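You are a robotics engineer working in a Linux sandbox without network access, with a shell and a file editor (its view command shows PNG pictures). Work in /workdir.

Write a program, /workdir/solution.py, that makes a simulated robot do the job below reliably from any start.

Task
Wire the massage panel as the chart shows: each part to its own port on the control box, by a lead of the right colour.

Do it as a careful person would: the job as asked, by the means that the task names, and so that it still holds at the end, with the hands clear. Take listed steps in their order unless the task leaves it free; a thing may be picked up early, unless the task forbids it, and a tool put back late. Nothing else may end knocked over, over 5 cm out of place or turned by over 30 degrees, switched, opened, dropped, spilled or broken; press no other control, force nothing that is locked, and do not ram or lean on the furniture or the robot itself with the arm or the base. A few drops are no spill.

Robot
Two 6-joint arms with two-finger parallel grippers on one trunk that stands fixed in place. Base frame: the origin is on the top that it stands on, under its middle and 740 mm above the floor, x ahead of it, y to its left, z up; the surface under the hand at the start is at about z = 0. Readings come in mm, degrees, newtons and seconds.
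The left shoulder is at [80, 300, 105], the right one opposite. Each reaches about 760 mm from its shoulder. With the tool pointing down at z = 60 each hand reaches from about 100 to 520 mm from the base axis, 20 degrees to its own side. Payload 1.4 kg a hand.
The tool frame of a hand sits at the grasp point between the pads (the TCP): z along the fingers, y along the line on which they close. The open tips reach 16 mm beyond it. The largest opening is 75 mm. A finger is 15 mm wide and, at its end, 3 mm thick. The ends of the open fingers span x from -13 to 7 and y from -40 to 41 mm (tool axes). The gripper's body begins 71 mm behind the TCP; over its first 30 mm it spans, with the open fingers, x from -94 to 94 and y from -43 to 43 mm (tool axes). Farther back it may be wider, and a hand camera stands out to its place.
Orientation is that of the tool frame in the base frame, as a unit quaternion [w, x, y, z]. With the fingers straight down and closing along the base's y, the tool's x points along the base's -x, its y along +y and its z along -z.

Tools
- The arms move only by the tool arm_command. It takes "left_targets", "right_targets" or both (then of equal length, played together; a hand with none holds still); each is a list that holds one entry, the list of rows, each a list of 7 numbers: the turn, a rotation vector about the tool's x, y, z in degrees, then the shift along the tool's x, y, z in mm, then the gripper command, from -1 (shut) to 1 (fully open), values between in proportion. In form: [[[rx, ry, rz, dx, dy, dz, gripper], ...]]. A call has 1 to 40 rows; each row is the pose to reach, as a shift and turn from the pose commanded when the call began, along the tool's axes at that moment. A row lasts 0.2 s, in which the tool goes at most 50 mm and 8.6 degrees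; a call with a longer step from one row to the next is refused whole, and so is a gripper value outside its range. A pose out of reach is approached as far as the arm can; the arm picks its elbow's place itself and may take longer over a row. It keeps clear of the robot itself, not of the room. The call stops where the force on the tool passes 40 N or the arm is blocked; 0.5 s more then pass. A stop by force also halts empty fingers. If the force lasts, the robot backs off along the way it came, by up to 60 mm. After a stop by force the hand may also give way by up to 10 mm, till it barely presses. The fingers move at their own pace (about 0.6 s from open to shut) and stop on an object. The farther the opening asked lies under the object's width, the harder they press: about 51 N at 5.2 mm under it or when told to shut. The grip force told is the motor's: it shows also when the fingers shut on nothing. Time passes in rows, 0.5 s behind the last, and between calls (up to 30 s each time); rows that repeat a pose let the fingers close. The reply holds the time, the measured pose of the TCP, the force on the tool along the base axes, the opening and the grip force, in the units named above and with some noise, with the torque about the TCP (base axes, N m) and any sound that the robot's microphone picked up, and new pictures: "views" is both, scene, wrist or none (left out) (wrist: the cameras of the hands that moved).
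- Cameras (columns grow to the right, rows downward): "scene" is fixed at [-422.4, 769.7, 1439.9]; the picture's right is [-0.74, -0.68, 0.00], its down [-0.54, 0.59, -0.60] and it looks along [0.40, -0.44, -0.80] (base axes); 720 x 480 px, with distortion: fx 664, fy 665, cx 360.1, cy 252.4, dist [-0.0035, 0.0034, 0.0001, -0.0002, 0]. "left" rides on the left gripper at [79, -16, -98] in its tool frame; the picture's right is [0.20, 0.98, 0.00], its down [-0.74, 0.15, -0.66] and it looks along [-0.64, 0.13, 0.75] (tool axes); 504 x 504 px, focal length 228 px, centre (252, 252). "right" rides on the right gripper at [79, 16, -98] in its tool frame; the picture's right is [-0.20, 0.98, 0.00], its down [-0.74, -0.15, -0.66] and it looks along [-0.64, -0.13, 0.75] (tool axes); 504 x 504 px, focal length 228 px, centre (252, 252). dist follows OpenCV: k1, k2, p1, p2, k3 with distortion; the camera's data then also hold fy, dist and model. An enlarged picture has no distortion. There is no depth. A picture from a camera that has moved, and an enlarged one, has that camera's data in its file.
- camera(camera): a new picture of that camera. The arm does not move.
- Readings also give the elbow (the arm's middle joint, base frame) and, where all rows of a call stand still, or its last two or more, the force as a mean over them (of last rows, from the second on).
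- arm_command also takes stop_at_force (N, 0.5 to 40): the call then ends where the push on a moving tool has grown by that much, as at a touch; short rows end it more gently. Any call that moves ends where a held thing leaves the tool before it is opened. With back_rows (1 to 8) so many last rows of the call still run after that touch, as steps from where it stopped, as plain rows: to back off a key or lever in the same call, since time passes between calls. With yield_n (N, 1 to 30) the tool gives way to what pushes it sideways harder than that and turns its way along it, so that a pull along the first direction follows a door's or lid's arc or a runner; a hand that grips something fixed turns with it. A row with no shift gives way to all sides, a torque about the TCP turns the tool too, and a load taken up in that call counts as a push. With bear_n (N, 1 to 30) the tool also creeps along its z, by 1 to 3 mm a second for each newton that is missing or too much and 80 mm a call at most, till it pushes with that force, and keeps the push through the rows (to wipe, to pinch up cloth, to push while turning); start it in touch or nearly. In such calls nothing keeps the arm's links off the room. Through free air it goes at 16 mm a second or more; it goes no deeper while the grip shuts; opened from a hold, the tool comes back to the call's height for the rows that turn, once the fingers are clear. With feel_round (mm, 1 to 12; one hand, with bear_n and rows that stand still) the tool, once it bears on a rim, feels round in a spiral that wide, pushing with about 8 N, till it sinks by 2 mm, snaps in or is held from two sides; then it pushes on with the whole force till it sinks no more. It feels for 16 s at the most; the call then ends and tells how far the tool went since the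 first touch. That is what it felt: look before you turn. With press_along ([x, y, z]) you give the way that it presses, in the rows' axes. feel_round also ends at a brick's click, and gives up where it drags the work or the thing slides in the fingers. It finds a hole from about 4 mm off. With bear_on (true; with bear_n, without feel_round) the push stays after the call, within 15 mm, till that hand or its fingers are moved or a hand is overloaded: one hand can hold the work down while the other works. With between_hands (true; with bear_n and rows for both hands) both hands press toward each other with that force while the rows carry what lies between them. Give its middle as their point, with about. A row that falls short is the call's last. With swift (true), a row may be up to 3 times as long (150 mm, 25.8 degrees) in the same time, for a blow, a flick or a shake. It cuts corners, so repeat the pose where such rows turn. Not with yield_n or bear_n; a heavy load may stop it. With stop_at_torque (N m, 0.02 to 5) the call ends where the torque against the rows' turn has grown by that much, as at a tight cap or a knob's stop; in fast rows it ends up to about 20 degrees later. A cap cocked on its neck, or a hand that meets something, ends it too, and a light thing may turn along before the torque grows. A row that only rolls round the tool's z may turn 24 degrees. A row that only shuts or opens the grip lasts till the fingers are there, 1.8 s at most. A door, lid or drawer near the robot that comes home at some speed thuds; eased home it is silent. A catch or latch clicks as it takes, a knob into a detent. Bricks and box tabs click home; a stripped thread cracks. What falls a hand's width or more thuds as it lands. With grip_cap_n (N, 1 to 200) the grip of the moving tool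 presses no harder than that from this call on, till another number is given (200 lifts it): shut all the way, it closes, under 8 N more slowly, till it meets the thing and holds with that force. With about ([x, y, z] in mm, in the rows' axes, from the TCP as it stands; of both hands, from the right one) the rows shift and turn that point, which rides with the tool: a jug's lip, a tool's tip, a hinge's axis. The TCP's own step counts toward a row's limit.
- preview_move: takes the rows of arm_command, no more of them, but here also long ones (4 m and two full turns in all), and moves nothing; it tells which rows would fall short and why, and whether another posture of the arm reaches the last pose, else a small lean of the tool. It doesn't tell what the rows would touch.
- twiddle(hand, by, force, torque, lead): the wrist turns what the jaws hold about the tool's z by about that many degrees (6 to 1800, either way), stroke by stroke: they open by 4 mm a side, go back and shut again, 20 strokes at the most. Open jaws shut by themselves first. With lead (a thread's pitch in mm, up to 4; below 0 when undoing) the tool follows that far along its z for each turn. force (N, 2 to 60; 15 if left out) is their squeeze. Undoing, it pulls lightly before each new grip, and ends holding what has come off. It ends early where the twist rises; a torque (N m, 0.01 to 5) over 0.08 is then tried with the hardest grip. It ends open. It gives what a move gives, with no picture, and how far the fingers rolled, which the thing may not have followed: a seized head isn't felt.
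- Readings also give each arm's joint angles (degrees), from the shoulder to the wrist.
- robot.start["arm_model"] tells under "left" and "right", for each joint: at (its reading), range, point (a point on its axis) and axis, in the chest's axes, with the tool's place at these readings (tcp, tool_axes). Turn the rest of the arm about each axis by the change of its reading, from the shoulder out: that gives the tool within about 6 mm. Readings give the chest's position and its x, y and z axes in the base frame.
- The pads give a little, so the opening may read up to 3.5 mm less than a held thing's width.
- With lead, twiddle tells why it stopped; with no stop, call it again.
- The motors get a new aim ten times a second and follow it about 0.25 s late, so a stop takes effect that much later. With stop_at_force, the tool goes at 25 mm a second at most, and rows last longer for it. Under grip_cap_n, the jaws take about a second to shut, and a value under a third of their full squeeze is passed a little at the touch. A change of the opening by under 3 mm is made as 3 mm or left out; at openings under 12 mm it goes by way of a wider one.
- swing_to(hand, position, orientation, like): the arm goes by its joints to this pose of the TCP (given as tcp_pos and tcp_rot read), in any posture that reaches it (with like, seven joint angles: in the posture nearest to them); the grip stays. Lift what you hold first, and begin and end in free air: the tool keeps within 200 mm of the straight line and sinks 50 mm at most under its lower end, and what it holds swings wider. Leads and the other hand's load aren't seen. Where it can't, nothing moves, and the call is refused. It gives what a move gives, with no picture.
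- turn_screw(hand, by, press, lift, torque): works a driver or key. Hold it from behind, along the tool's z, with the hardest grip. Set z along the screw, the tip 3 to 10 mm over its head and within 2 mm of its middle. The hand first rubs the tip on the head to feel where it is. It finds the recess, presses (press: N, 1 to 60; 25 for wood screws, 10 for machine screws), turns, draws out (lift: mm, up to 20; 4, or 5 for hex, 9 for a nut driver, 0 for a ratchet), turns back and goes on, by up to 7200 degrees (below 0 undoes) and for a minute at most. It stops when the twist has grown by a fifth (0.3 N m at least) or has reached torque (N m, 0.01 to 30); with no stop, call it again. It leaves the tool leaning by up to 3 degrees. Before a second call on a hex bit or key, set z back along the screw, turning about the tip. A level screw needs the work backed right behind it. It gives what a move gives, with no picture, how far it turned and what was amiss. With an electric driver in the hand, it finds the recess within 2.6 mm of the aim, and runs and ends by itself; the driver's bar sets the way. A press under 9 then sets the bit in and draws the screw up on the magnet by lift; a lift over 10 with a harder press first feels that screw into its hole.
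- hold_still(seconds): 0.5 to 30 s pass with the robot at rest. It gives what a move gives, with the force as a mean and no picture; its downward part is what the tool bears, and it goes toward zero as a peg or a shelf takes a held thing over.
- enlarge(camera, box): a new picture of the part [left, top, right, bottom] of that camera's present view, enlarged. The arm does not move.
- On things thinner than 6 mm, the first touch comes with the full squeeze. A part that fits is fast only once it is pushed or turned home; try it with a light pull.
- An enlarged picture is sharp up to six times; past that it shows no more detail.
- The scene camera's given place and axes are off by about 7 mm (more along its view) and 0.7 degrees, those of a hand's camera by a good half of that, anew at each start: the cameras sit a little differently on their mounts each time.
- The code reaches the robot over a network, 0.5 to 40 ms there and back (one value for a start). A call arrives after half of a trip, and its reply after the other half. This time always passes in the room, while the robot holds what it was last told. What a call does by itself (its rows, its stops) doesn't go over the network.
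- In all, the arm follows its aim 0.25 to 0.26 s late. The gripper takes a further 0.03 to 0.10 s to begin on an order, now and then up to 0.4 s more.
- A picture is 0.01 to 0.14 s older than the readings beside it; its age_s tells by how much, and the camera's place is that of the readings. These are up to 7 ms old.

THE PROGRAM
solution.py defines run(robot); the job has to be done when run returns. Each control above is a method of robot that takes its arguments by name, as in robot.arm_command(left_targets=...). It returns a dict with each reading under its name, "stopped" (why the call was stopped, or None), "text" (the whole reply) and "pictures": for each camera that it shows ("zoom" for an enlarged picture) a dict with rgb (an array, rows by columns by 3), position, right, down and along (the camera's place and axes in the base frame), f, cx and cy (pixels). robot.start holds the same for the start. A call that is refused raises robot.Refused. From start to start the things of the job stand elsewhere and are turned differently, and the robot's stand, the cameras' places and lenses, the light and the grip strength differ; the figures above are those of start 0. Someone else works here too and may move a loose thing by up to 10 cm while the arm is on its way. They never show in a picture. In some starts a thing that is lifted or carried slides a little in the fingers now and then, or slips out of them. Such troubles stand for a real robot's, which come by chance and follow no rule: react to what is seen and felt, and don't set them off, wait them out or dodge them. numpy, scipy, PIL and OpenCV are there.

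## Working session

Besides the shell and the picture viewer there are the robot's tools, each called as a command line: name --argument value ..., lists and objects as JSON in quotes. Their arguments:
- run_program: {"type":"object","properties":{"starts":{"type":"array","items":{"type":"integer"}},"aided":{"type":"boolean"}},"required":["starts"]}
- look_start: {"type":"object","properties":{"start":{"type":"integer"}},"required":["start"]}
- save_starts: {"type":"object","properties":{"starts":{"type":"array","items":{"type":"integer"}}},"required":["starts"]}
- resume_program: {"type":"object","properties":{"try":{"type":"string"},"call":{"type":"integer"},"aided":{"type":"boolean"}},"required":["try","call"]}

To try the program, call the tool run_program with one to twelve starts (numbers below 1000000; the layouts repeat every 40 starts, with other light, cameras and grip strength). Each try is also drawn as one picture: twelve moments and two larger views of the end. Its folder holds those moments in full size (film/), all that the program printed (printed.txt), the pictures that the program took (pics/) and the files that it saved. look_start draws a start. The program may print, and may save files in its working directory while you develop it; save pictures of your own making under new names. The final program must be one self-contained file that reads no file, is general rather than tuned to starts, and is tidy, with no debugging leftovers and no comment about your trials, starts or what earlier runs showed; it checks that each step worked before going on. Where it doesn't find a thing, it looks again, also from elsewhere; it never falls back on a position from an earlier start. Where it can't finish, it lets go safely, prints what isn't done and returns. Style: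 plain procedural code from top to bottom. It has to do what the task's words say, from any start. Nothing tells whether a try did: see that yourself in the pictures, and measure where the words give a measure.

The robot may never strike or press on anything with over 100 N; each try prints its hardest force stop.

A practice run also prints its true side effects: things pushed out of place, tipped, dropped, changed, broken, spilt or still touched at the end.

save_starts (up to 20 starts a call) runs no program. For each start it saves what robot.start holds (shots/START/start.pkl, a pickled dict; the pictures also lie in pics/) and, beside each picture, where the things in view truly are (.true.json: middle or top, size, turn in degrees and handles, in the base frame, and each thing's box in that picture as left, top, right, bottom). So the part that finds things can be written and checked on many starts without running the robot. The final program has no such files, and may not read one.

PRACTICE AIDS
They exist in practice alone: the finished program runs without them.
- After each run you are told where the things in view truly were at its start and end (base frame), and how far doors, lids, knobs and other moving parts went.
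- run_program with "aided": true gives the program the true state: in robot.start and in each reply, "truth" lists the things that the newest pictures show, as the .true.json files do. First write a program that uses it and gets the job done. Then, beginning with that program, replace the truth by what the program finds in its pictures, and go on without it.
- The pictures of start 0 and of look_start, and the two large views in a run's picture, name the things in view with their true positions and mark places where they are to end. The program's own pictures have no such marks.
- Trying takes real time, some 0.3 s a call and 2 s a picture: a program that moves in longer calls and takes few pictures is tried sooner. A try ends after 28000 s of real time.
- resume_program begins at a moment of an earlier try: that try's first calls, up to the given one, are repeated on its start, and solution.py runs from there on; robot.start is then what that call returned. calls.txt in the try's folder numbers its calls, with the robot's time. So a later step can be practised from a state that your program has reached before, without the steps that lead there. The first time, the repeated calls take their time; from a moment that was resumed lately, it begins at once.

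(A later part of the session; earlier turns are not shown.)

```bash
cd /workdir/src; wc -l *.py mk; cat p1.py
```

```text
   60 dbg.py
   25 off.py
  325 p1.py
  221 p2.py
  228 p3.py
  284 p4.py
   10 t.py
   19 v.py
   16 x1.py
    6 mk
 1194 total
"""Wire the massage panel: each part to its own port on the control box.

Lengths are in mm and angles in degrees. Once the panel has been found, places are given in
its frame: the origin on the table under its middle, x away from the robot, z up.
"""
from types import SimpleNamespace

import cv2
import numpy as np
from scipy.optimize import least_squares
from scipy.spatial.transform import Rotation

# The panel and its chart: lead colour, port on the box, socket on the part.
WIRING = {
    "HEAT": ("red", (-25, -36), (95, 0)),
    "HAND": ("blue", (-25, 0), (-101, 40)),
    "BATT": ("yellow", (-25, 36), (-101, -40)),
    "M2": ("grey", (11, 16), (80, -145)),
    "M1": ("grey", (11, 48), (80, 145)),
    "M3": ("grey", (11, -16), (-80, 145)),
    "M4": ("grey", (11, -48), (-80, -145)),
}
PANEL_TOP, SOCKET_TOP, MOTOR_RADIUS = 10.0, 36.0, 23.0
SOCKETS = np.array([(*xy, SOCKET_TOP) for _, *ends in WIRING.values() for xy in ends])
MOTORS = [np.array([x, y, SOCKET_TOP]) for x in (-80, 80) for y in (-145, 145)]
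BLOCKS = [(-130, 130, -183, 183, PANEL_TOP), (-52, 36, -66, 66, SOCKET_TOP),
          (69, 109, -30, 30, SOCKET_TOP), (-127, -87, -70, 70, SOCKET_TOP)]
CHART_FOOT, CHART_HALF_WIDTH = 150.0, 225.0

# The arms: link lengths, joint ranges, and the hand's shape in tool axes.
UPPER_ARM, FOREARM, ELBOW_BEND, WRIST_LINK = 264.0, 252.3, 13.77, 74.0
WRIST_TO_TCP = np.array([44.0, 0.0, 166.4])
JOINT_LOW = np.array([-145, -88, 25, -88, -88, -118])
JOINT_HIGH = np.array([145, 118, 175, 88, 88, 118])
PAD = np.array([-1.0, 0.0, 10.5])
HAND_SHAPE = np.array([(x, side * y, z) for side in (-1, 1) for x, y, z in (
    (7, 20, -10), (-26, 20, -4), (-45, 25, -25), (-70, 30, -38), (-97, 35, -48), (7, 35, -50),
    (-94, 43, -71), (-30, 43, -71), (30, 43, -71), (86, 28, -97), (99, 28, -113),
    (86, 0, -97), (-97, 0, -60), (-85, 35, -190), (10, 35, -190))])
# Likely size of an arm's errors: joint zeros, place of its base, turn and shift of its camera.
ERROR_SPREAD = np.array([2, .4, .6, 3, 3, 3, 15, 15, 6, .4, .4, .4, 4, 4, 4])
SAFE_HEIGHT = 200.0
UP = np.array([0.0, 0.0, 1.0])


# ---------------------------------------------------------------- geometry

def unit(v):
    return np.asarray(v, float) / np.linalg.norm(v)


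def wrap(angle):
    return (angle + 180) % 360 - 180


def heading(azimuth):
    return np.array([np.cos(np.radians(azimuth)), np.sin(np.radians(azimuth)), 0.0])


def azimuth_of(v):
    return np.degrees(np.arctan2(v[1], v[0]))


def span(a, b):
    """Distance between two places as seen from above."""
    return np.hypot(a[0] - b[0], a[1] - b[1])


def turn(axis, angle):
    """Rotation about the x (0), y (1) or z (2) axis."""
    i, j = (axis + 1) % 3, (axis + 2) % 3
    R = np.eye(3)
    R[i, i] = R[j, j] = np.cos(np.radians(angle))
    R[j, i] = np.sin(np.radians(angle))
    R[i, j] = -R[j, i]
    return R


def from_rotvec(v):
    return cv2.Rodrigues(np.radians(np.asarray(v, float)))[0]


def to_rotvec(R):
    return Rotation.from_matrix(R).as_rotvec(degrees=True)


def pose(R, p):
    T = np.eye(4)
    T[:3, :3], T[:3, 3] = R, p
    return T


def invert(T):
    return pose(T[:3, :3].T, -T[:3, :3].T @ T[:3, 3])


def apply(T, points):
    return np.asarray(points, float) @ T[:3, :3].T + T[:3, 3]


def hand_pose(point, azimuth, tilt, held=PAD):
    """Tool pose that has the tool's point `held` at `point`.

    The fingers point down, the camera stands toward `azimuth`, and `tilt` lowers the camera.
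    """
    R = turn(2, azimuth) @ turn(1, tilt) @ turn(0, 180)
    return pose(R, np.asarray(point, float) - R @ held)


def ground(points, border=0.0):
    """Height of the panel and its parts under the points, each part widened by `border`."""
    x, y = points[..., 0], points[..., 1]
    height = np.zeros(np.shape(x))
    for x0, x1, y0, y1, top in BLOCKS:
        inside = (x > x0 - border) & (x < x1 + border) & (y > y0 - border) & (y < y1 + border)
        height = np.where(inside, top, height)
    for motor in MOTORS:
        inside = np.hypot(x - motor[0], y - motor[1]) < MOTOR_RADIUS + border
        height = np.where(inside, SOCKET_TOP, height)
    return height


def clearance(job, T):
    """Room between the hand, fingertips apart, and the panel, the seated plugs and the chart."""
    points = apply(T, HAND_SHAPE)
    height = ground(points, 6)
    for socket in job.seated:
        height[np.linalg.norm(points[:, :2] - socket[:2], axis=1) < 18] = SOCKET_TOP + 36
    to_chart = np.maximum(CHART_FOOT + .15 * points[:, 2] - points[:, 0],
                          np.abs(points[:, 1]) - CHART_HALF_WIDTH)
    return min((points[:, 2] - height).min(), to_chart.min())


# ---------------------------------------------------------------- kinematics

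def forward(q, side):
    swivel = turn(2, q[0])
    last = swivel @ turn(1, q[1] + q[2] + q[3])
    wrist = ([60, 300 * side, 105] + 20 * swivel[:, 0]
             + UPPER_ARM * swivel @ turn(1, q[1])[:, 2]
             + FOREARM * swivel @ turn(1, q[1] + q[2] - ELBOW_BEND)[:, 2]
             + WRIST_LINK * last[:, 2])
    R = last @ turn(0, -q[4]) @ turn(2, q[5])
    return pose(R, wrist + R @ WRIST_TO_TCP)


def inverse(T, side):
    """Joint angles for a tool pose; out of reach, the elbow comes out beyond its range."""
    wrist = T[:3, 3] - T[:3, :3] @ WRIST_TO_TCP - [60, 300 * side, 105]
    swivel = azimuth_of(wrist)
    R = turn(2, -swivel) @ T[:3, :3]
    pitch = np.degrees(np.arctan2(R[0, 2], R[2, 2])) % 360
    yaw = np.degrees(np.arcsin(np.clip(R[1, 2], -1, 1)))
    roll = azimuth_of((turn(0, yaw) @ turn(1, -pitch) @ R)[:, 0])
    out = np.hypot(*wrist[:2]) - 20 - WRIST_LINK * np.sin(np.radians(pitch))
    up = wrist[2] - WRIST_LINK * np.cos(np.radians(pitch))
    cosine = (out ** 2 + up ** 2 - UPPER_ARM ** 2 - FOREARM ** 2) / (2 * UPPER_ARM * FOREARM)
    bend = np.arccos(np.clip(cosine, -1, 1))
    shoulder = np.degrees(np.arctan2(out, up) - np.arctan2(
        FOREARM * np.sin(bend), UPPER_ARM + FOREARM * np.cos(bend)))
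    elbow = np.degrees(bend) + ELBOW_BEND
    return np.array([swivel, shoulder, elbow, pitch - shoulder - elbow, yaw, roll])


def read_joints(reply, name, side):
    a = reply[name + "_joint angles"]
    return np.array([-side * a[0], a[1], a[3], a[4], side * (a[5] - 90), -side * a[6]])


def true_pose(arm, joints, error):
    """Where the tool really is at these joint readings."""
    T = forward(joints + error[:6], arm.side)
    T[:3, 3] += error[6:9]
    return T


def joints_for(arm, T):
    """The joint readings at which the tool really is at T."""
    return inverse(pose(T[:3, :3], T[:3, 3] - arm.error[6:9]), arm.side) - arm.error[:6]


def reach(arm, T):
    """How many degrees the tightest joint has to spare at T."""
    q = joints_for(arm, T)
    return min((q - JOINT_LOW).min(), (JOINT_HIGH - q).min())


def base_of(arm):
    return np.array([60, 300 * arm.side, 0]) + arm.error[6:9]


def tool_now(arm):
    return true_pose(arm, read_joints(arm.reply, arm.name, arm.side), arm.error)


def eased_pose(arm, point, azimuth, tilt):
    """Like hand_pose, but leaned outward and turned back as far as the wrist needs."""
    outward = unit((point - base_of(arm)) * [1, 1, 0])
    lean = 0.0
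    for _ in range(60):
        R = from_rotvec(lean * np.cross(outward, UP)) @ hand_pose(point, azimuth, tilt)[:3, :3]
        T = pose(R, point - R @ PAD)
        q = joints_for(arm, T)
        if q[3] > JOINT_HIGH[3] - 1 or q[2] < JOINT_LOW[2] + 3:
            lean += 1.5
        elif abs(q[5]) > JOINT_HIGH[5] - 1:
            azimuth -= 1.5 * np.sign(wrap(azimuth - azimuth_of(-outward)))
        else:
            break
    return T


# ---------------------------------------------------------------- moving

def new_arm(robot, name):
    side = 1 if name == "left" else -1
    tool = forward(read_joints(robot.start, name, side), side)
    lens = robot.start["pictures"][name]
    return SimpleNamespace(robot=robot, name=name, side=side, reply=robot.start, aim=tool, grip=1.0,
                           lens=lens, mount=invert(tool) @ camera_pose(lens), error=np.zeros(15), usual=np.zeros(15),
                           views=[], fingertips=[], table=None, calibrated=False)


def reading(arm, what):
    return arm.reply[arm.name + "_" + what]


def forget_aim(arm):
    """Go on from where the tool has got to, instead of from where it was sent."""
    arm.aim = forward(read_joints(arm.reply, arm.name, arm.side), arm.side)


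def send_rows(arm, rows, **options):
    rows = [[float(v) for v in row] + [arm.grip] for row in rows]
    arm.reply = arm.robot.arm_command(**{arm.name + "_targets": [rows]}, **options)


def move(arm, *poses, step=30.0, **options):
    """Take the tool through the poses; False if the robot stopped on the way."""
    path = [arm.aim]
    for T in poses:
        start, goal = path[-1], forward(joints_for(arm, T), arm.side)
        change = invert(start) @ goal
        spin, shift = to_rotvec(change[:3, :3]), change[:3, 3]
        count = int(max(np.linalg.norm(shift) / step, np.linalg.norm(spin) / 8)) + 1
        path += [start @ pose(from_rotvec(spin * k / count), shift * k / count)
                 for k in range(1, count + 1)]
    for first in range(1, len(path), 20):
        changes = [invert(arm.aim) @ T for T in path[first:first + 20]]
        send_rows(arm, [[*to_rotvec(D[:3, :3]), *D[:3, 3]] for D in changes], **options)
        arm.aim = arm.aim @ changes[-1]
        if arm.reply["stopped"]:
            forget_aim(arm)
            return False
    return True


def settle(arm, T, tolerance=.6):
    """Bring the tool to T in free air, making up for the give of the joints."""
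    for _ in range(3):
        forget_aim(arm)
        if not move(arm, T, step=15):
            return False
        if np.linalg.norm(tool_now(arm)[:3, 3] - T[:3, 3]) < tolerance:
            break
    return True


def set_gap(arm, gap):
    arm.grip = 2 * gap / 75 - 1
    send_rows(arm, [[0] * 6] * 2, grip_cap_n=200)


def squeeze(arm, force=200):
    arm.grip = -1.0
    send_rows(arm, [[0] * 6] * 3, grip_cap_n=force)


def stance(arm):
    """Where the pads are now, with the hand's azimuth and tilt."""
    T = tool_now(arm)
    azimuth = azimuth_of(np.cross(UP, T[:3, 1]))
    return apply(T, PAD), azimuth, -np.degrees(np.arcsin(T[2, 0]))


def glide(arm, *stances, step=35.0, **options):
    """Move through (point, azimuth, tilt) stances, turning the way that the wrist allows."""
    def coordinates(point, azimuth, tilt):
        return np.array([*point, wrap(azimuth - azimuth_of(base_of(arm) - point)), tilt])

    forget_aim(arm)
    here, poses = coordinates(*stance(arm)), []
    for goal in (coordinates(*s) for s in stances):
        count = int(max(np.linalg.norm((goal - here)[:3]) / (.9 * step),
                        np.abs(goal - here)[3:].max() / 6)) + 1
        for c in np.linspace(here, goal, count + 1)[1:]:
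            poses.append(eased_pose(arm, c[:3], c[3] + azimuth_of(base_of(arm) - c[:3]), c[4]))
        here = goal
    return move(arm, *poses, step=step, **options)


def at_height(point, z):
    return np.array([point[0], point[1], z])


def travel(arm, point, azimuth, tilt, height=SAFE_HEIGHT):
    """Go up, across and down to a stance."""
    here, old_azimuth, old_tilt = stance(arm)
    return glide(arm, (at_height(here, max(here[2], height)), old_azimuth, old_tilt),
                 (at_height(point, max(point[2], height)), azimuth, tilt), (point, azimuth, tilt))


def park(arm):
    point = base_of(arm) + 270 * heading(30 * arm.side) + 230 * UP
    if np.linalg.norm(stance(arm)[0] - point) > 30:
        travel(arm, point, 180 + 30 * arm.side, 15)


def take_turn(job, arm):
    """Get the other arm out of the way."""
    if job.busy is not arm:
        park(job.busy)
        job.busy = arm
```

```bash
cd /workdir/src; cat p2.py
```

```text
# ---------------------------------------------------------------- pictures

def camera_pose(data):
    u, _, v = np.linalg.svd(np.stack([data["right"], data["down"], data["along"]], axis=1))
    return pose(u @ v, data["position"])


def true_mount(arm, error):
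    return pose(from_rotvec(error[9:12]) @ arm.mount[:3, :3], arm.mount[:3, 3] + error[12:15])


def take_picture(arm, around=None, zoom=1.0):
    """A picture of the hand's camera, enlarged around a point if one is given."""
    if around is None:
        data = arm.robot.camera(camera=arm.name)["pictures"][arm.name]
    else:
        size = arm.lens["rgb"].shape[0]
        x, y, z = apply(invert(tool_now(arm) @ true_mount(arm, arm.error)), around)
        middle = np.array([arm.lens["cx"], arm.lens["cy"]]) + arm.lens["f"] * np.array([x, y]) / z
        width = int(size / zoom)
        left, top = (int(v) for v in np.clip(middle - width / 2, 0, size - width))
        box = [left, top, left + width, top + width]
        data = arm.robot.enlarge(camera=arm.name, box=box)["pictures"]["zoom"]
    joints = inverse(camera_pose(data) @ invert(arm.mount), arm.side)
    tool = true_pose(arm, joints, arm.error)
    return SimpleNamespace(rgb=np.asarray(data["rgb"], np.float32), f=data["f"], joints=joints,
                           centre=np.array([data["cx"], data["cy"]]) - .5, tool=tool,
                           camera=tool @ true_mount(arm, arm.error))


def project(picture, points, camera=None):
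    p = apply(invert(picture.camera if camera is None else camera), points)
    return picture.centre + picture.f * p[..., :2] / np.maximum(p[..., 2:], 1e-3)


def on_level(picture, pixels, z):
    """The places at height z that the pixels show."""
    xy = (np.asarray(pixels, float) - picture.centre) / picture.f
    rays = np.concatenate([xy, np.ones_like(xy[..., :1])], axis=-1) @ picture.camera[:3, :3].T
    eye = picture.camera[:3, 3]
    return eye + rays * (z - eye[2]) / np.minimum(rays[..., 2:], -1e-3)


def top_view(picture, corner, size, grain):
    """The picture as seen from above on the level of `corner`; rows run along x."""
    x, y = np.mgrid[0:size[0]:grain, 0:size[1]:grain]
    pixels = project(picture, np.stack([x, y, 0 * x], axis=-1) + corner).astype(np.float32)
    return cv2.remap(picture.rgb, pixels.clip(-9, 9999), None, cv2.INTER_CUBIC)


def features(picture, blur):
    """Per pixel, the log of the brightness, of red over blue, and of green over the other two."""
    smooth = cv2.GaussianBlur(picture.rgb, (0, 0), blur)
    red, green, blue = np.log(smooth + 8).transpose(2, 0, 1)
    return np.dstack([np.log(smooth.max(axis=2) + 8), red - blue, green - (red + blue) / 2])


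def viewing_point(arm, target, distance, azimuth, tilt, past=(40, 0, 25)):
    """Where the pads must be for the camera to see the target beyond the tool's point `past`."""
    eye = arm.mount[:3, 3]
    return apply(hand_pose(target, azimuth, tilt, eye + distance * unit(past - eye)), PAD)


# ---------------------------------------------------------------- panel and calibration

def find_holes(picture, middle, size):
    """Places of the empty sockets around `middle`: dark holes in a ring on white."""
    grain = .5
    corner = at_height(np.asarray(middle[:2]) - np.asarray(size) / 2, SOCKET_TOP)
    view = top_view(picture, corner, size, grain)
    offsets = np.mgrid[-21:22, -21:22]
    radius = np.hypot(*offsets) * grain
    pattern = (1 - (radius < 3) - .5 * (abs(radius - 7.5) < 1)).astype(np.float32)
    match = cv2.matchTemplate(view.min(axis=2), cv2.GaussianBlur(pattern, (0, 0), 1.5),
                              cv2.TM_CCOEFF_NORMED)
    bright, holes = view.max(axis=2), []
    for peak in np.argwhere((match == cv2.dilate(match, np.ones((15, 15)))) & (match > .6)):
        centre = peak + 21.0
        for _ in range(4):
            patch = cv2.getRectSubPix(bright, (43, 43), (centre[1], centre[0]))
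            white = np.median(patch[abs(radius - 5.1) < .6])
            weight = np.clip(.8 * white - patch, 0, None) * (radius < 5)
            centre += (offsets * weight).sum(axis=(1, 2)) / (weight.sum() + 1e-6)
        if patch[21, 21] < .75 * white:
            holes.append(corner + [*(centre * grain), 0])
    return np.array(holes).reshape(-1, 3)


def camera_from_sockets(picture, holes):
    """The camera's pose in the panel's frame and the number of sockets that agree on it."""
    if len(holes) < 5:
        return None, 0
    seen, known = holes[:, 0] + 1j * holes[:, 1], SOCKETS[:, 0] + 1j * SOCKETS[:, 1]
    a, b, c, d = np.indices((len(seen), len(seen), len(known), len(known))).reshape(4, -1)
    with np.errstate(all="ignore"):
        scale = (seen[a] - seen[b]) / (known[c] - known[d])
    fits = (a < b) & (abs(scale - 1) < .25) & (abs(known[c] - known[d]) > 50)
    placed = seen[a[fits], None] + scale[fits, None] * (known - known[c[fits], None])
    misses = abs(placed[:, :, None] - seen)
    pixels, best = project(picture, holes), (None, 0)
    for guess in np.argsort(-np.exp(-(misses.min(axis=2) / 5) ** 2).sum(axis=1))[:4]:
        used, partner = misses[guess].min(axis=1) < 6, misses[guess].argmin(axis=1)
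        start = picture.camera[:3, 3] + (SOCKETS - holes[partner])[used].mean(axis=0)
        x = np.zeros(6)

        def camera(x):
            return pose(from_rotvec(x[:3]) @ picture.camera[:3, :3], start + x[3:])

        def residual(x):
            off = project(picture, SOCKETS[used], camera(x)) - pixels[partner[used]]
            return np.r_[off.ravel() / .2, x[:3] / 3, x[3:] / 15]

        for limit in (6, 3, 1):
            if used.sum() >= 4:
                x = least_squares(residual, x, loss="soft_l1").x
                off = np.linalg.norm(project(picture, SOCKETS, camera(x))[:, None] - pixels, axis=2)
                used, partner = off.min(axis=1) < limit, off.argmin(axis=1)
        if used.sum() > best[1]:
            best = camera(x), used.sum()
    return best


def fit_errors(arm):
    """Fit the arm's errors to all its views of the panel and of its own fingertips."""
    def residual(error):
        parts, mount = [(error - arm.usual) / ERROR_SPREAD], true_mount(arm, error)
        for joints, camera in arm.views:
            off = invert(camera) @ true_pose(arm, joints, error) @ mount
            parts += [(apply(off, 170 * UP) - 170 * UP) / .6, to_rotvec(off[:3, :3]) / .25]
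        for point, ray in arm.fingertips:
            p = apply(invert(mount), point)
            parts.append((p[:2] - ray * p[2]) / .15)
        return np.concatenate(parts)

    arm.error = least_squares(residual, arm.error, loss="soft_l1", x_scale=ERROR_SPREAD).x


def learn_from_panel(arm):
    picture = take_picture(arm)
    camera, count = camera_from_sockets(picture, find_holes(picture, (0, 0), (320, 420)))
    if count >= 7:
        arm.views.append((picture.joints, camera))
        fit_errors(arm)


def learn_from_fingertips(arm):
    """Find the fingertips in the picture, each opening serving as the other's background."""
    shots, found, offsets = [], [], []
    for gap in (50, 20):
        set_gap(arm, gap)
        picture = take_picture(arm, apply(tool_now(arm), PAD), 3)
        shots.append((reading(arm, "finger_gap"), picture,
                      cv2.GaussianBlur(picture.rgb.max(axis=2), (0, 0), 1)))
    for (gap, picture, image), (_, _, behind) in zip(shots, shots[::-1]):
        for side in (-1, 1):
            tip = np.array([7, side * (gap / 2 + 1.2), 16])
            expected, below = project(picture, apply(picture.tool, [tip, tip - 10 * UP]))
            near = np.hypot(*(np.indices(image.shape)[::-1] - expected[:, None, None])) < 50
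            changed = near & (image < .8 * behind)
            if changed.sum() < 150:
                return False
            finger = changed & (image < .5 * (behind + np.median(image[changed])))
            finger = cv2.morphologyEx(finger.astype(np.uint8), cv2.MORPH_OPEN, np.ones((3, 3)))
            _, labels, stats, _ = cv2.connectedComponentsWithStats(finger)
            if len(stats) < 2:
                return False
            pixels = np.argwhere(labels == 1 + stats[1:, 4].argmax())[:, ::-1]
            along = unit(expected - below)
            depth = pixels @ along
            end = pixels[depth > depth.max() - 4].mean(axis=0)
            end += along * (depth.max() - end @ along)
            found.append((tip, (end - picture.centre) / picture.f))
            offsets.append(end - expected)
    if np.ptp(offsets, axis=0).max() > 14:
        return False
    arm.fingertips = found
    arm.table = np.median(features(picture, 2)[:len(image) // 2], axis=(0, 1))
    fit_errors(arm)
    return True


def find_panel(job):
    """Look over the table for the pattern of sockets, and make the panel's frame the world's."""
    for arm, x, y in ((arm, x, y) for x in (390, 300) for y in (80, 380) for arm in job.arms):
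        take_turn(job, arm)
        target = np.array([x, y * arm.side, SOCKET_TOP])
        azimuth = azimuth_of(base_of(arm) - target)
        travel(arm, viewing_point(arm, target, 270, azimuth, 15), azimuth, 15)
        picture = take_picture(arm)
        camera, count = camera_from_sockets(picture, find_holes(picture, target, (500, 600)))
        if count >= 8:
            shift = -apply(picture.camera @ invert(camera), SOCKET_TOP * UP)[:2]
            for each in job.arms:
                each.usual[6:8] = each.error[6:8] = shift
            arm.views.append((picture.joints, camera))
            fit_errors(arm)
            return True
    return False


def calibrate(job, arm):
    """Learn an arm's errors by looking at the panel from several sides."""
    base = base_of(arm)
    if span(base, (0, 0)) > 600:
        return
    take_turn(job, arm)
    target = 30 * unit(base) + SOCKET_TOP * UP
    for swing, tilt, distance in ((0, 10, 240), (-55, 30, 230), (-100, 10, 210), (-50, -5, 190),
                                  (10, 30, 220), (55, 0, 200), (100, 20, 220)):
        azimuth = azimuth_of(base) + swing
        travel(arm, viewing_point(arm, target, distance, azimuth, tilt), azimuth, tilt, 130)
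        learn_from_panel(arm)
    for x, y in ((-150, 290), (-60, 290), (-210, 60), (-210, 200), (0, 330)):
        table = np.array([x, y * np.sign(base[1]), 0])
        azimuth = azimuth_of(base - table)
        travel(arm, viewing_point(arm, table, 260, azimuth, -10, PAD), azimuth, -10, 130)
        if learn_from_fingertips(arm):
            arm.calibrated = len(arm.views) >= 3
            return
```

```bash
cd /workdir/src; cat p3.py
```

```text
# ---------------------------------------------------------------- seeing plugs

# A plug's place is the middle of its body (24 mm long, 12 mm square); its axis points to the pin.
BODY_HALF, RELIEF_END = 12.0, -20.0
PINS = {"grey": (10, 2.75), "red": (10, 2.75), "yellow": (10, 2.75), "blue": (14, 1.75)}
# Body colours against the table's, as log ratios: red to blue, green to the other two.
TINTS = {"grey": (-.1, -.02), "red": (1.05, -.48), "yellow": (1.3, .48), "blue": (-1, -.08)}
GOOD_FIT = .55


def nose(colour):
    """From the middle of a plug's body to the end of its pin."""
    return BODY_HALF + PINS[colour][0]


def plug_axis(azimuth, pitch):
    a, p = np.radians(azimuth), np.radians(pitch)
    return np.stack([np.cos(p) * np.cos(a), np.cos(p) * np.sin(a), -np.sin(p)], axis=-1)


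def plug_outline(colour):
    """Points on a plug's outline. Each row: along the axis, across it, in depth, outward along
    the picture of the axis, whether it is on the body's side, the outward normal, a weight."""
    tip, pin = nose(colour), PINS[colour][1]
    rows = [(tip, u * pin, .6 * pin, 0, 0, 0, 1, 1.5) for u in (-.3, 0, .3)]
    rows += [(-10, u, -4, -2, 0, 0, -1, 1) for u in (-4, -2, 0, 2, 4)]
    rows += [(RELIEF_END, u, -2.3, 0, 0, 0, -1, 1) for u in (-1, 0, 1)]
    for side in (-1, 1):
        rows += [(s, 0, 0, 0, side, side, 0, 1) for s in np.linspace(-9, 9, 7)]
        rows += [(s, side * pin, 0, 0, 0, side, 0, 1) for s in np.linspace(15.5, tip - 2.5, 4)]
        rows += [(s, side * (5.25 + s / 7.3), 0, 0, 0, side, 0, .7) for s in (-15.5, -17, -18.5)]
        rows += [(s, side * 1.75, 0, 0, 0, side, 0, .5) for s in (-22, -25)]
        rows += [(10, side * u, 4, 2, 0, 0, 1, 1) for u in (3.6, 4.3)]
    return np.array(rows, float).T


def sample(picture, image, points):
    pixels = project(picture, points).astype(np.float32).clip(-9, 9999)
    return cv2.remap(image, pixels, None, cv2.INTER_LINEAR, borderMode=cv2.BORDER_REPLICATE)


def plug_scores(picture, image, colour, centres, axes, slack):
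    """How well each guess at a plug fits the picture: edges along its outline, and its colours."""
    def normed(v):
        return v / (np.linalg.norm(v, axis=-1, keepdims=True) + 1e-9)

    def dot(a, b):
        return (a * b).sum(axis=-1, keepdims=True)

    def look(points):
        return sample(picture, image, points)

    def place(*terms):
        return sum(np.atleast_2d(amount)[..., None] * way[:, None] for amount, way in terms)

    sight = normed(centres - picture.camera[:3, 3])
    across = normed(np.cross(axes, sight))
    along = np.cross(sight, across)
    deep = np.cross(across, axes)
    deep *= np.where(dot(deep, along) < 0, -1, 1)
    square = np.abs(dot(normed(np.cross(UP, axes)), across)).clip(0, 1)
    half_width = 2 + 4 * (square + np.sqrt(1 - square ** 2))
    s, u, t, k, on_side, out_u, out_k, weight = plug_outline(colour)
    from_behind = (dot(sight, axes) > 0) & (out_k < 0) & (abs(u) < 3)
    t = np.where(from_behind, np.where(s == RELIEF_END, 1.75, 3.4), t)
    edge = centres[:, None] + place((s, axes), (u + on_side * half_width, across), (t, deep), (k, along))

    def contrast(step):
        return np.linalg.norm((look(edge + step) - look(edge - step)) * [1, 2.5, 2.5], axis=-1)

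    sharp = (contrast(slack * place((out_u, across), (out_k, along)))
             - .6 * contrast(slack * place((out_k, across), (out_u, along)))).clip(0)
    sharp /= sharp + .2
    groups = (on_side < 0, on_side > 0, s > 14, (s < 0) & (on_side == 0))
    weakest = np.min([sharp[:, group].mean(axis=1) for group in groups], axis=0)

    body = look(centres[:, None] + place((np.repeat([-8, -4, 0, 4, 8], 2), axes), ([-2.5, 2.5] * 5, across)))
    relief = look(centres[:, None] + place(([-16.5, -18], axes), ([-1, -1], deep)))
    tint = np.array(TINTS[colour])
    off_colour = np.linalg.norm(body[..., 1:] - tint, axis=-1) / (.07 + .45 * np.linalg.norm(tint))
    darker = np.clip(body[..., 0].mean(axis=1) - relief[..., 0].mean(axis=1), -.5, .7)
    return (.7 * sharp @ weight / weight.sum() + .4 * weakest + .3 * darker
            - .25 * np.minimum(off_colour ** 2, 2).mean(axis=1) - .4 * body[..., 0].std(axis=1))


def climb(score, start, spread, rounds=12, tries=250):
    """The best parameters near `start`, by sampling ever closer around the best ones."""
    noise = np.random.default_rng(0).standard_normal((rounds, tries, len(start)))
    middle, shape = np.array(start, float), np.diag(np.array(spread, float))
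    for draws in noise:
        guesses = middle + draws @ shape.T
        best = guesses[np.argsort(-score(guesses))[:tries // 8]]
        away = best - middle
        shape = np.linalg.cholesky(.8 * away.T @ away / len(best) + .2 * shape @ shape.T)
        middle = best.mean(axis=0)
    return middle, score(middle[None])[0]


def resting_height(points, pitch):
    """Height of the body's middle when a plug rests there with its pin pitched down."""
    p = np.radians(pitch)
    return ground(points) + np.maximum(6 * np.cos(p) + 10 * np.abs(np.sin(p)),
                                       21 * np.sin(p) + 2.5 * np.cos(p))


def fit_lying_plug(picture, image, colour, centre, azimuth, pitch, slack, spread):
    sight = centre - picture.camera[:3, 3]
    sight /= -sight[2]

    def centres(x):
        return centre + x[:, :3] * [1, 1, 0] - x[:, 2:3] * sight

    def score(x):
        afloat = centres(x)[:, 2] - resting_height(centres(x), x[:, 4])
        fit = plug_scores(picture, image, colour, centres(x), plug_axis(x[:, 3], x[:, 4]), slack)
        return (fit - .015 * np.log1p((afloat / 2) ** 2) - .001 * np.minimum(afloat, 0) ** 2
                - .012 * ((x[:, 4] - pitch) / 12) ** 2)

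    x, fit = climb(score, [0, 0, 0, azimuth, pitch], [spread, spread, 2 * spread, 4 * spread, 5])
    return SimpleNamespace(centre=centres(x[None])[0], azimuth=x[3] % 360, pitch=x[4], fit=fit)


def behind_hand(arm, picture, points):
    """Which of the points are hidden by the fingers or lie outside the picture."""
    hidden = np.zeros(picture.rgb.shape[:2], np.uint8)
    half = reading(arm, "finger_gap") / 2
    for side in (-1, 1):
        finger = [(x, side * (half + y), z) for x, y, z in (
            (7, 0, 16), (7, 3, 16), (-8, 0, 16), (-8, 3, 16), (7, 30, -45), (7, 0, -70),
            (7, 30, -70), (-97, 0, -48), (-97, 30, -48))]
        corners = project(picture, apply(picture.tool, finger)).astype(np.int32)
        cv2.fillConvexPoly(hidden, cv2.convexHull(corners), 1)
    pixels = project(picture, points).astype(np.float32).clip(-9, 9999).reshape(-1, 1, 2)
    return cv2.remap(hidden, pixels, None, cv2.INTER_NEAREST, borderValue=1).ravel() > 0


def find_plugs(arm, picture, colour, middle, radius, pitch):
    """The plugs of a colour that lie around `middle`, found from their black strain reliefs."""
    corner = at_height(np.asarray(middle[:2]) - radius, 10.0)
    view = np.log(top_view(picture, corner, (2 * radius, 2 * radius), 1).max(axis=2).clip(0) + 8)
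    disc = cv2.getStructuringElement(cv2.MORPH_ELLIPSE, (13, 13))
    view = cv2.GaussianBlur(view, (0, 0), 1.3)
    spots = cv2.morphologyEx(view, cv2.MORPH_CLOSE, disc) - view
    peaks = np.argwhere((spots == cv2.dilate(spots, np.ones((7, 7)))) & (spots > .2))
    places = corner + np.pad(peaks[np.argsort(-spots[tuple(peaks.T)])], ((0, 0), (0, 1)))
    places = places[~behind_hand(arm, picture, places)][:80]
    if not len(places):
        return []
    pixels = project(picture, places)
    for _ in range(2):
        places = on_level(picture, pixels, ground(places)[:, None] + 7 + .45 * pitch)

    per_mm = picture.f / np.linalg.norm(picture.camera[:3, 3] - middle)
    coarse, fine = (features(picture, max(mm * per_mm, .5)) - arm.table for mm in (1.2, .6))
    azimuths = np.tile(np.arange(0, 360, 7.5), 2)
    axes, lengths = plug_axis(azimuths, pitch + 0 * azimuths), np.repeat([15.5, 18], 48)[:, None]
    guesses = []
    for place in places:
        scores = plug_scores(picture, coarse, colour, place + lengths * axes, axes, 1.6)
        guesses.append((scores.max(), (place + lengths * axes)[scores.argmax()], azimuths[scores.argmax()]))
    plugs = []
    for _, centre, azimuth in sorted(guesses, key=lambda guess: -guess[0])[:8]:
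        plug = fit_lying_plug(picture, fine, colour, centre, azimuth, pitch, .9, 1.2)
        if not behind_hand(arm, picture, plug.centre)[0]:
            plugs.append(plug)
    plugs.sort(key=lambda plug: -plug.fit)
    return [plug for i, plug in enumerate(plugs)
            if plug.fit > GOOD_FIT and all(span(plug.centre, p.centre) > 12 for p in plugs[:i])]


def held_axis(angle):
    """A held plug's axis in tool axes; `angle` runs from the fingers toward the camera."""
    a = np.radians(angle)
    return np.stack([np.sin(a), 0 * a, np.cos(a)], axis=-1)


def fit_held_plug(arm, picture, colour, angle, doubt, offset):
    """The held plug's middle and angle in tool axes, from the edges that cross its length.

    One camera can't tell how far the plug's axis passes from the pads' middle: `offset` is taken.
    """
    eye = true_mount(arm, arm.error)[:3, 3]
    image = features(picture, .3 * picture.f / np.linalg.norm(PAD - eye)) - arm.table
    ahead, angles = (a.ravel() for a in np.meshgrid(np.arange(-8, 17, .2), angle + doubt * np.linspace(-3, 3, 61)))
    axes, near = held_axis(angles), held_axis(angles + 90)
    centres = PAD + ahead[:, None] * axes + offset * near
    away = (((centres - eye) * axes).sum(axis=1) > 0)[:, None]
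    onward = np.cross([0, 1, 0], unit(PAD - eye))

    def look(along, toward_eye, across, shift=0.0):
        points = centres + along * axes + toward_eye * near + shift * onward
        return sample(picture, image, apply(picture.tool, points[:, None] + np.outer(across, [0, 1, 0])))

    def step(along, toward_eye, across, shift=0.0):
        return (look(along, toward_eye, across, shift + .5) - look(along, toward_eye, across, shift - .5))

    def edge(change):
        size = np.linalg.norm(change * [1, 2.5, 2.5], axis=-1)
        return (size / (size + .25)).mean(axis=1)

    def rise(change):
        return (change[..., 0] / (abs(change[..., 0]) + .25)).mean(axis=1)

    length, radius = PINS[colour]
    facing = np.where(away, 1, -1)
    body = np.concatenate([look(s, 6, [-2, 2]) for s in (-9, -5, 0, 5, 9)], axis=1)
    relief = np.concatenate([look(s, 3, [0]) for s in (-15.5, -17, -18.5)], axis=1)
    tint = np.array(TINTS[colour])
    off_colour = np.linalg.norm(body[..., 1:] - tint, axis=-1) / (.12 + .6 * np.linalg.norm(tint))
    fit = (.7 * edge(step(nose(colour), .6 * radius * facing, np.array([-.35, 0, .35]) * radius))
           + .5 * edge(step(10, 4 * facing, [-3.7, 3.7], 2))
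           + .5 * edge(np.where(away[..., None], step(10, 4, [-2, 0, 2], 2), step(12, radius, [-1, 0, 1])))
           + rise(np.where(away[..., None], step(-12, 3.6, [-1, 0, 1]), step(-10, 4, [-1, 0, 1], -2)))
           - .6 * rise(step(RELIEF_END, np.where(away, 1.75, 2.5), [-.6, 0, .6]))
           + .5 * np.clip(np.median(body[..., 0], axis=1) - relief[..., 0].max(axis=1), -1, .7)
           - .5 * np.minimum(off_colour ** 2, 2).mean(axis=1))
    best = np.argmax(fit - .04 * ((angles - angle) / doubt) ** 2)
    return SimpleNamespace(colour=colour, centre=centres[best], angle=angles[best], offset=offset,
                           tip=centres[best] + nose(colour) * axes[best], ahead=ahead[best],
                           fit=fit[best], picture=picture)


def see_held_plug(arm, colour, angle, doubt, offset=-1.5):
    """Measure how the plug sits in the fingers, given a likely angle and the doubt about it."""
    picture = take_picture(arm, apply(tool_now(arm), PAD + 12 * held_axis(angle)), 4)
    return fit_held_plug(arm, picture, colour, angle, doubt, offset)
```

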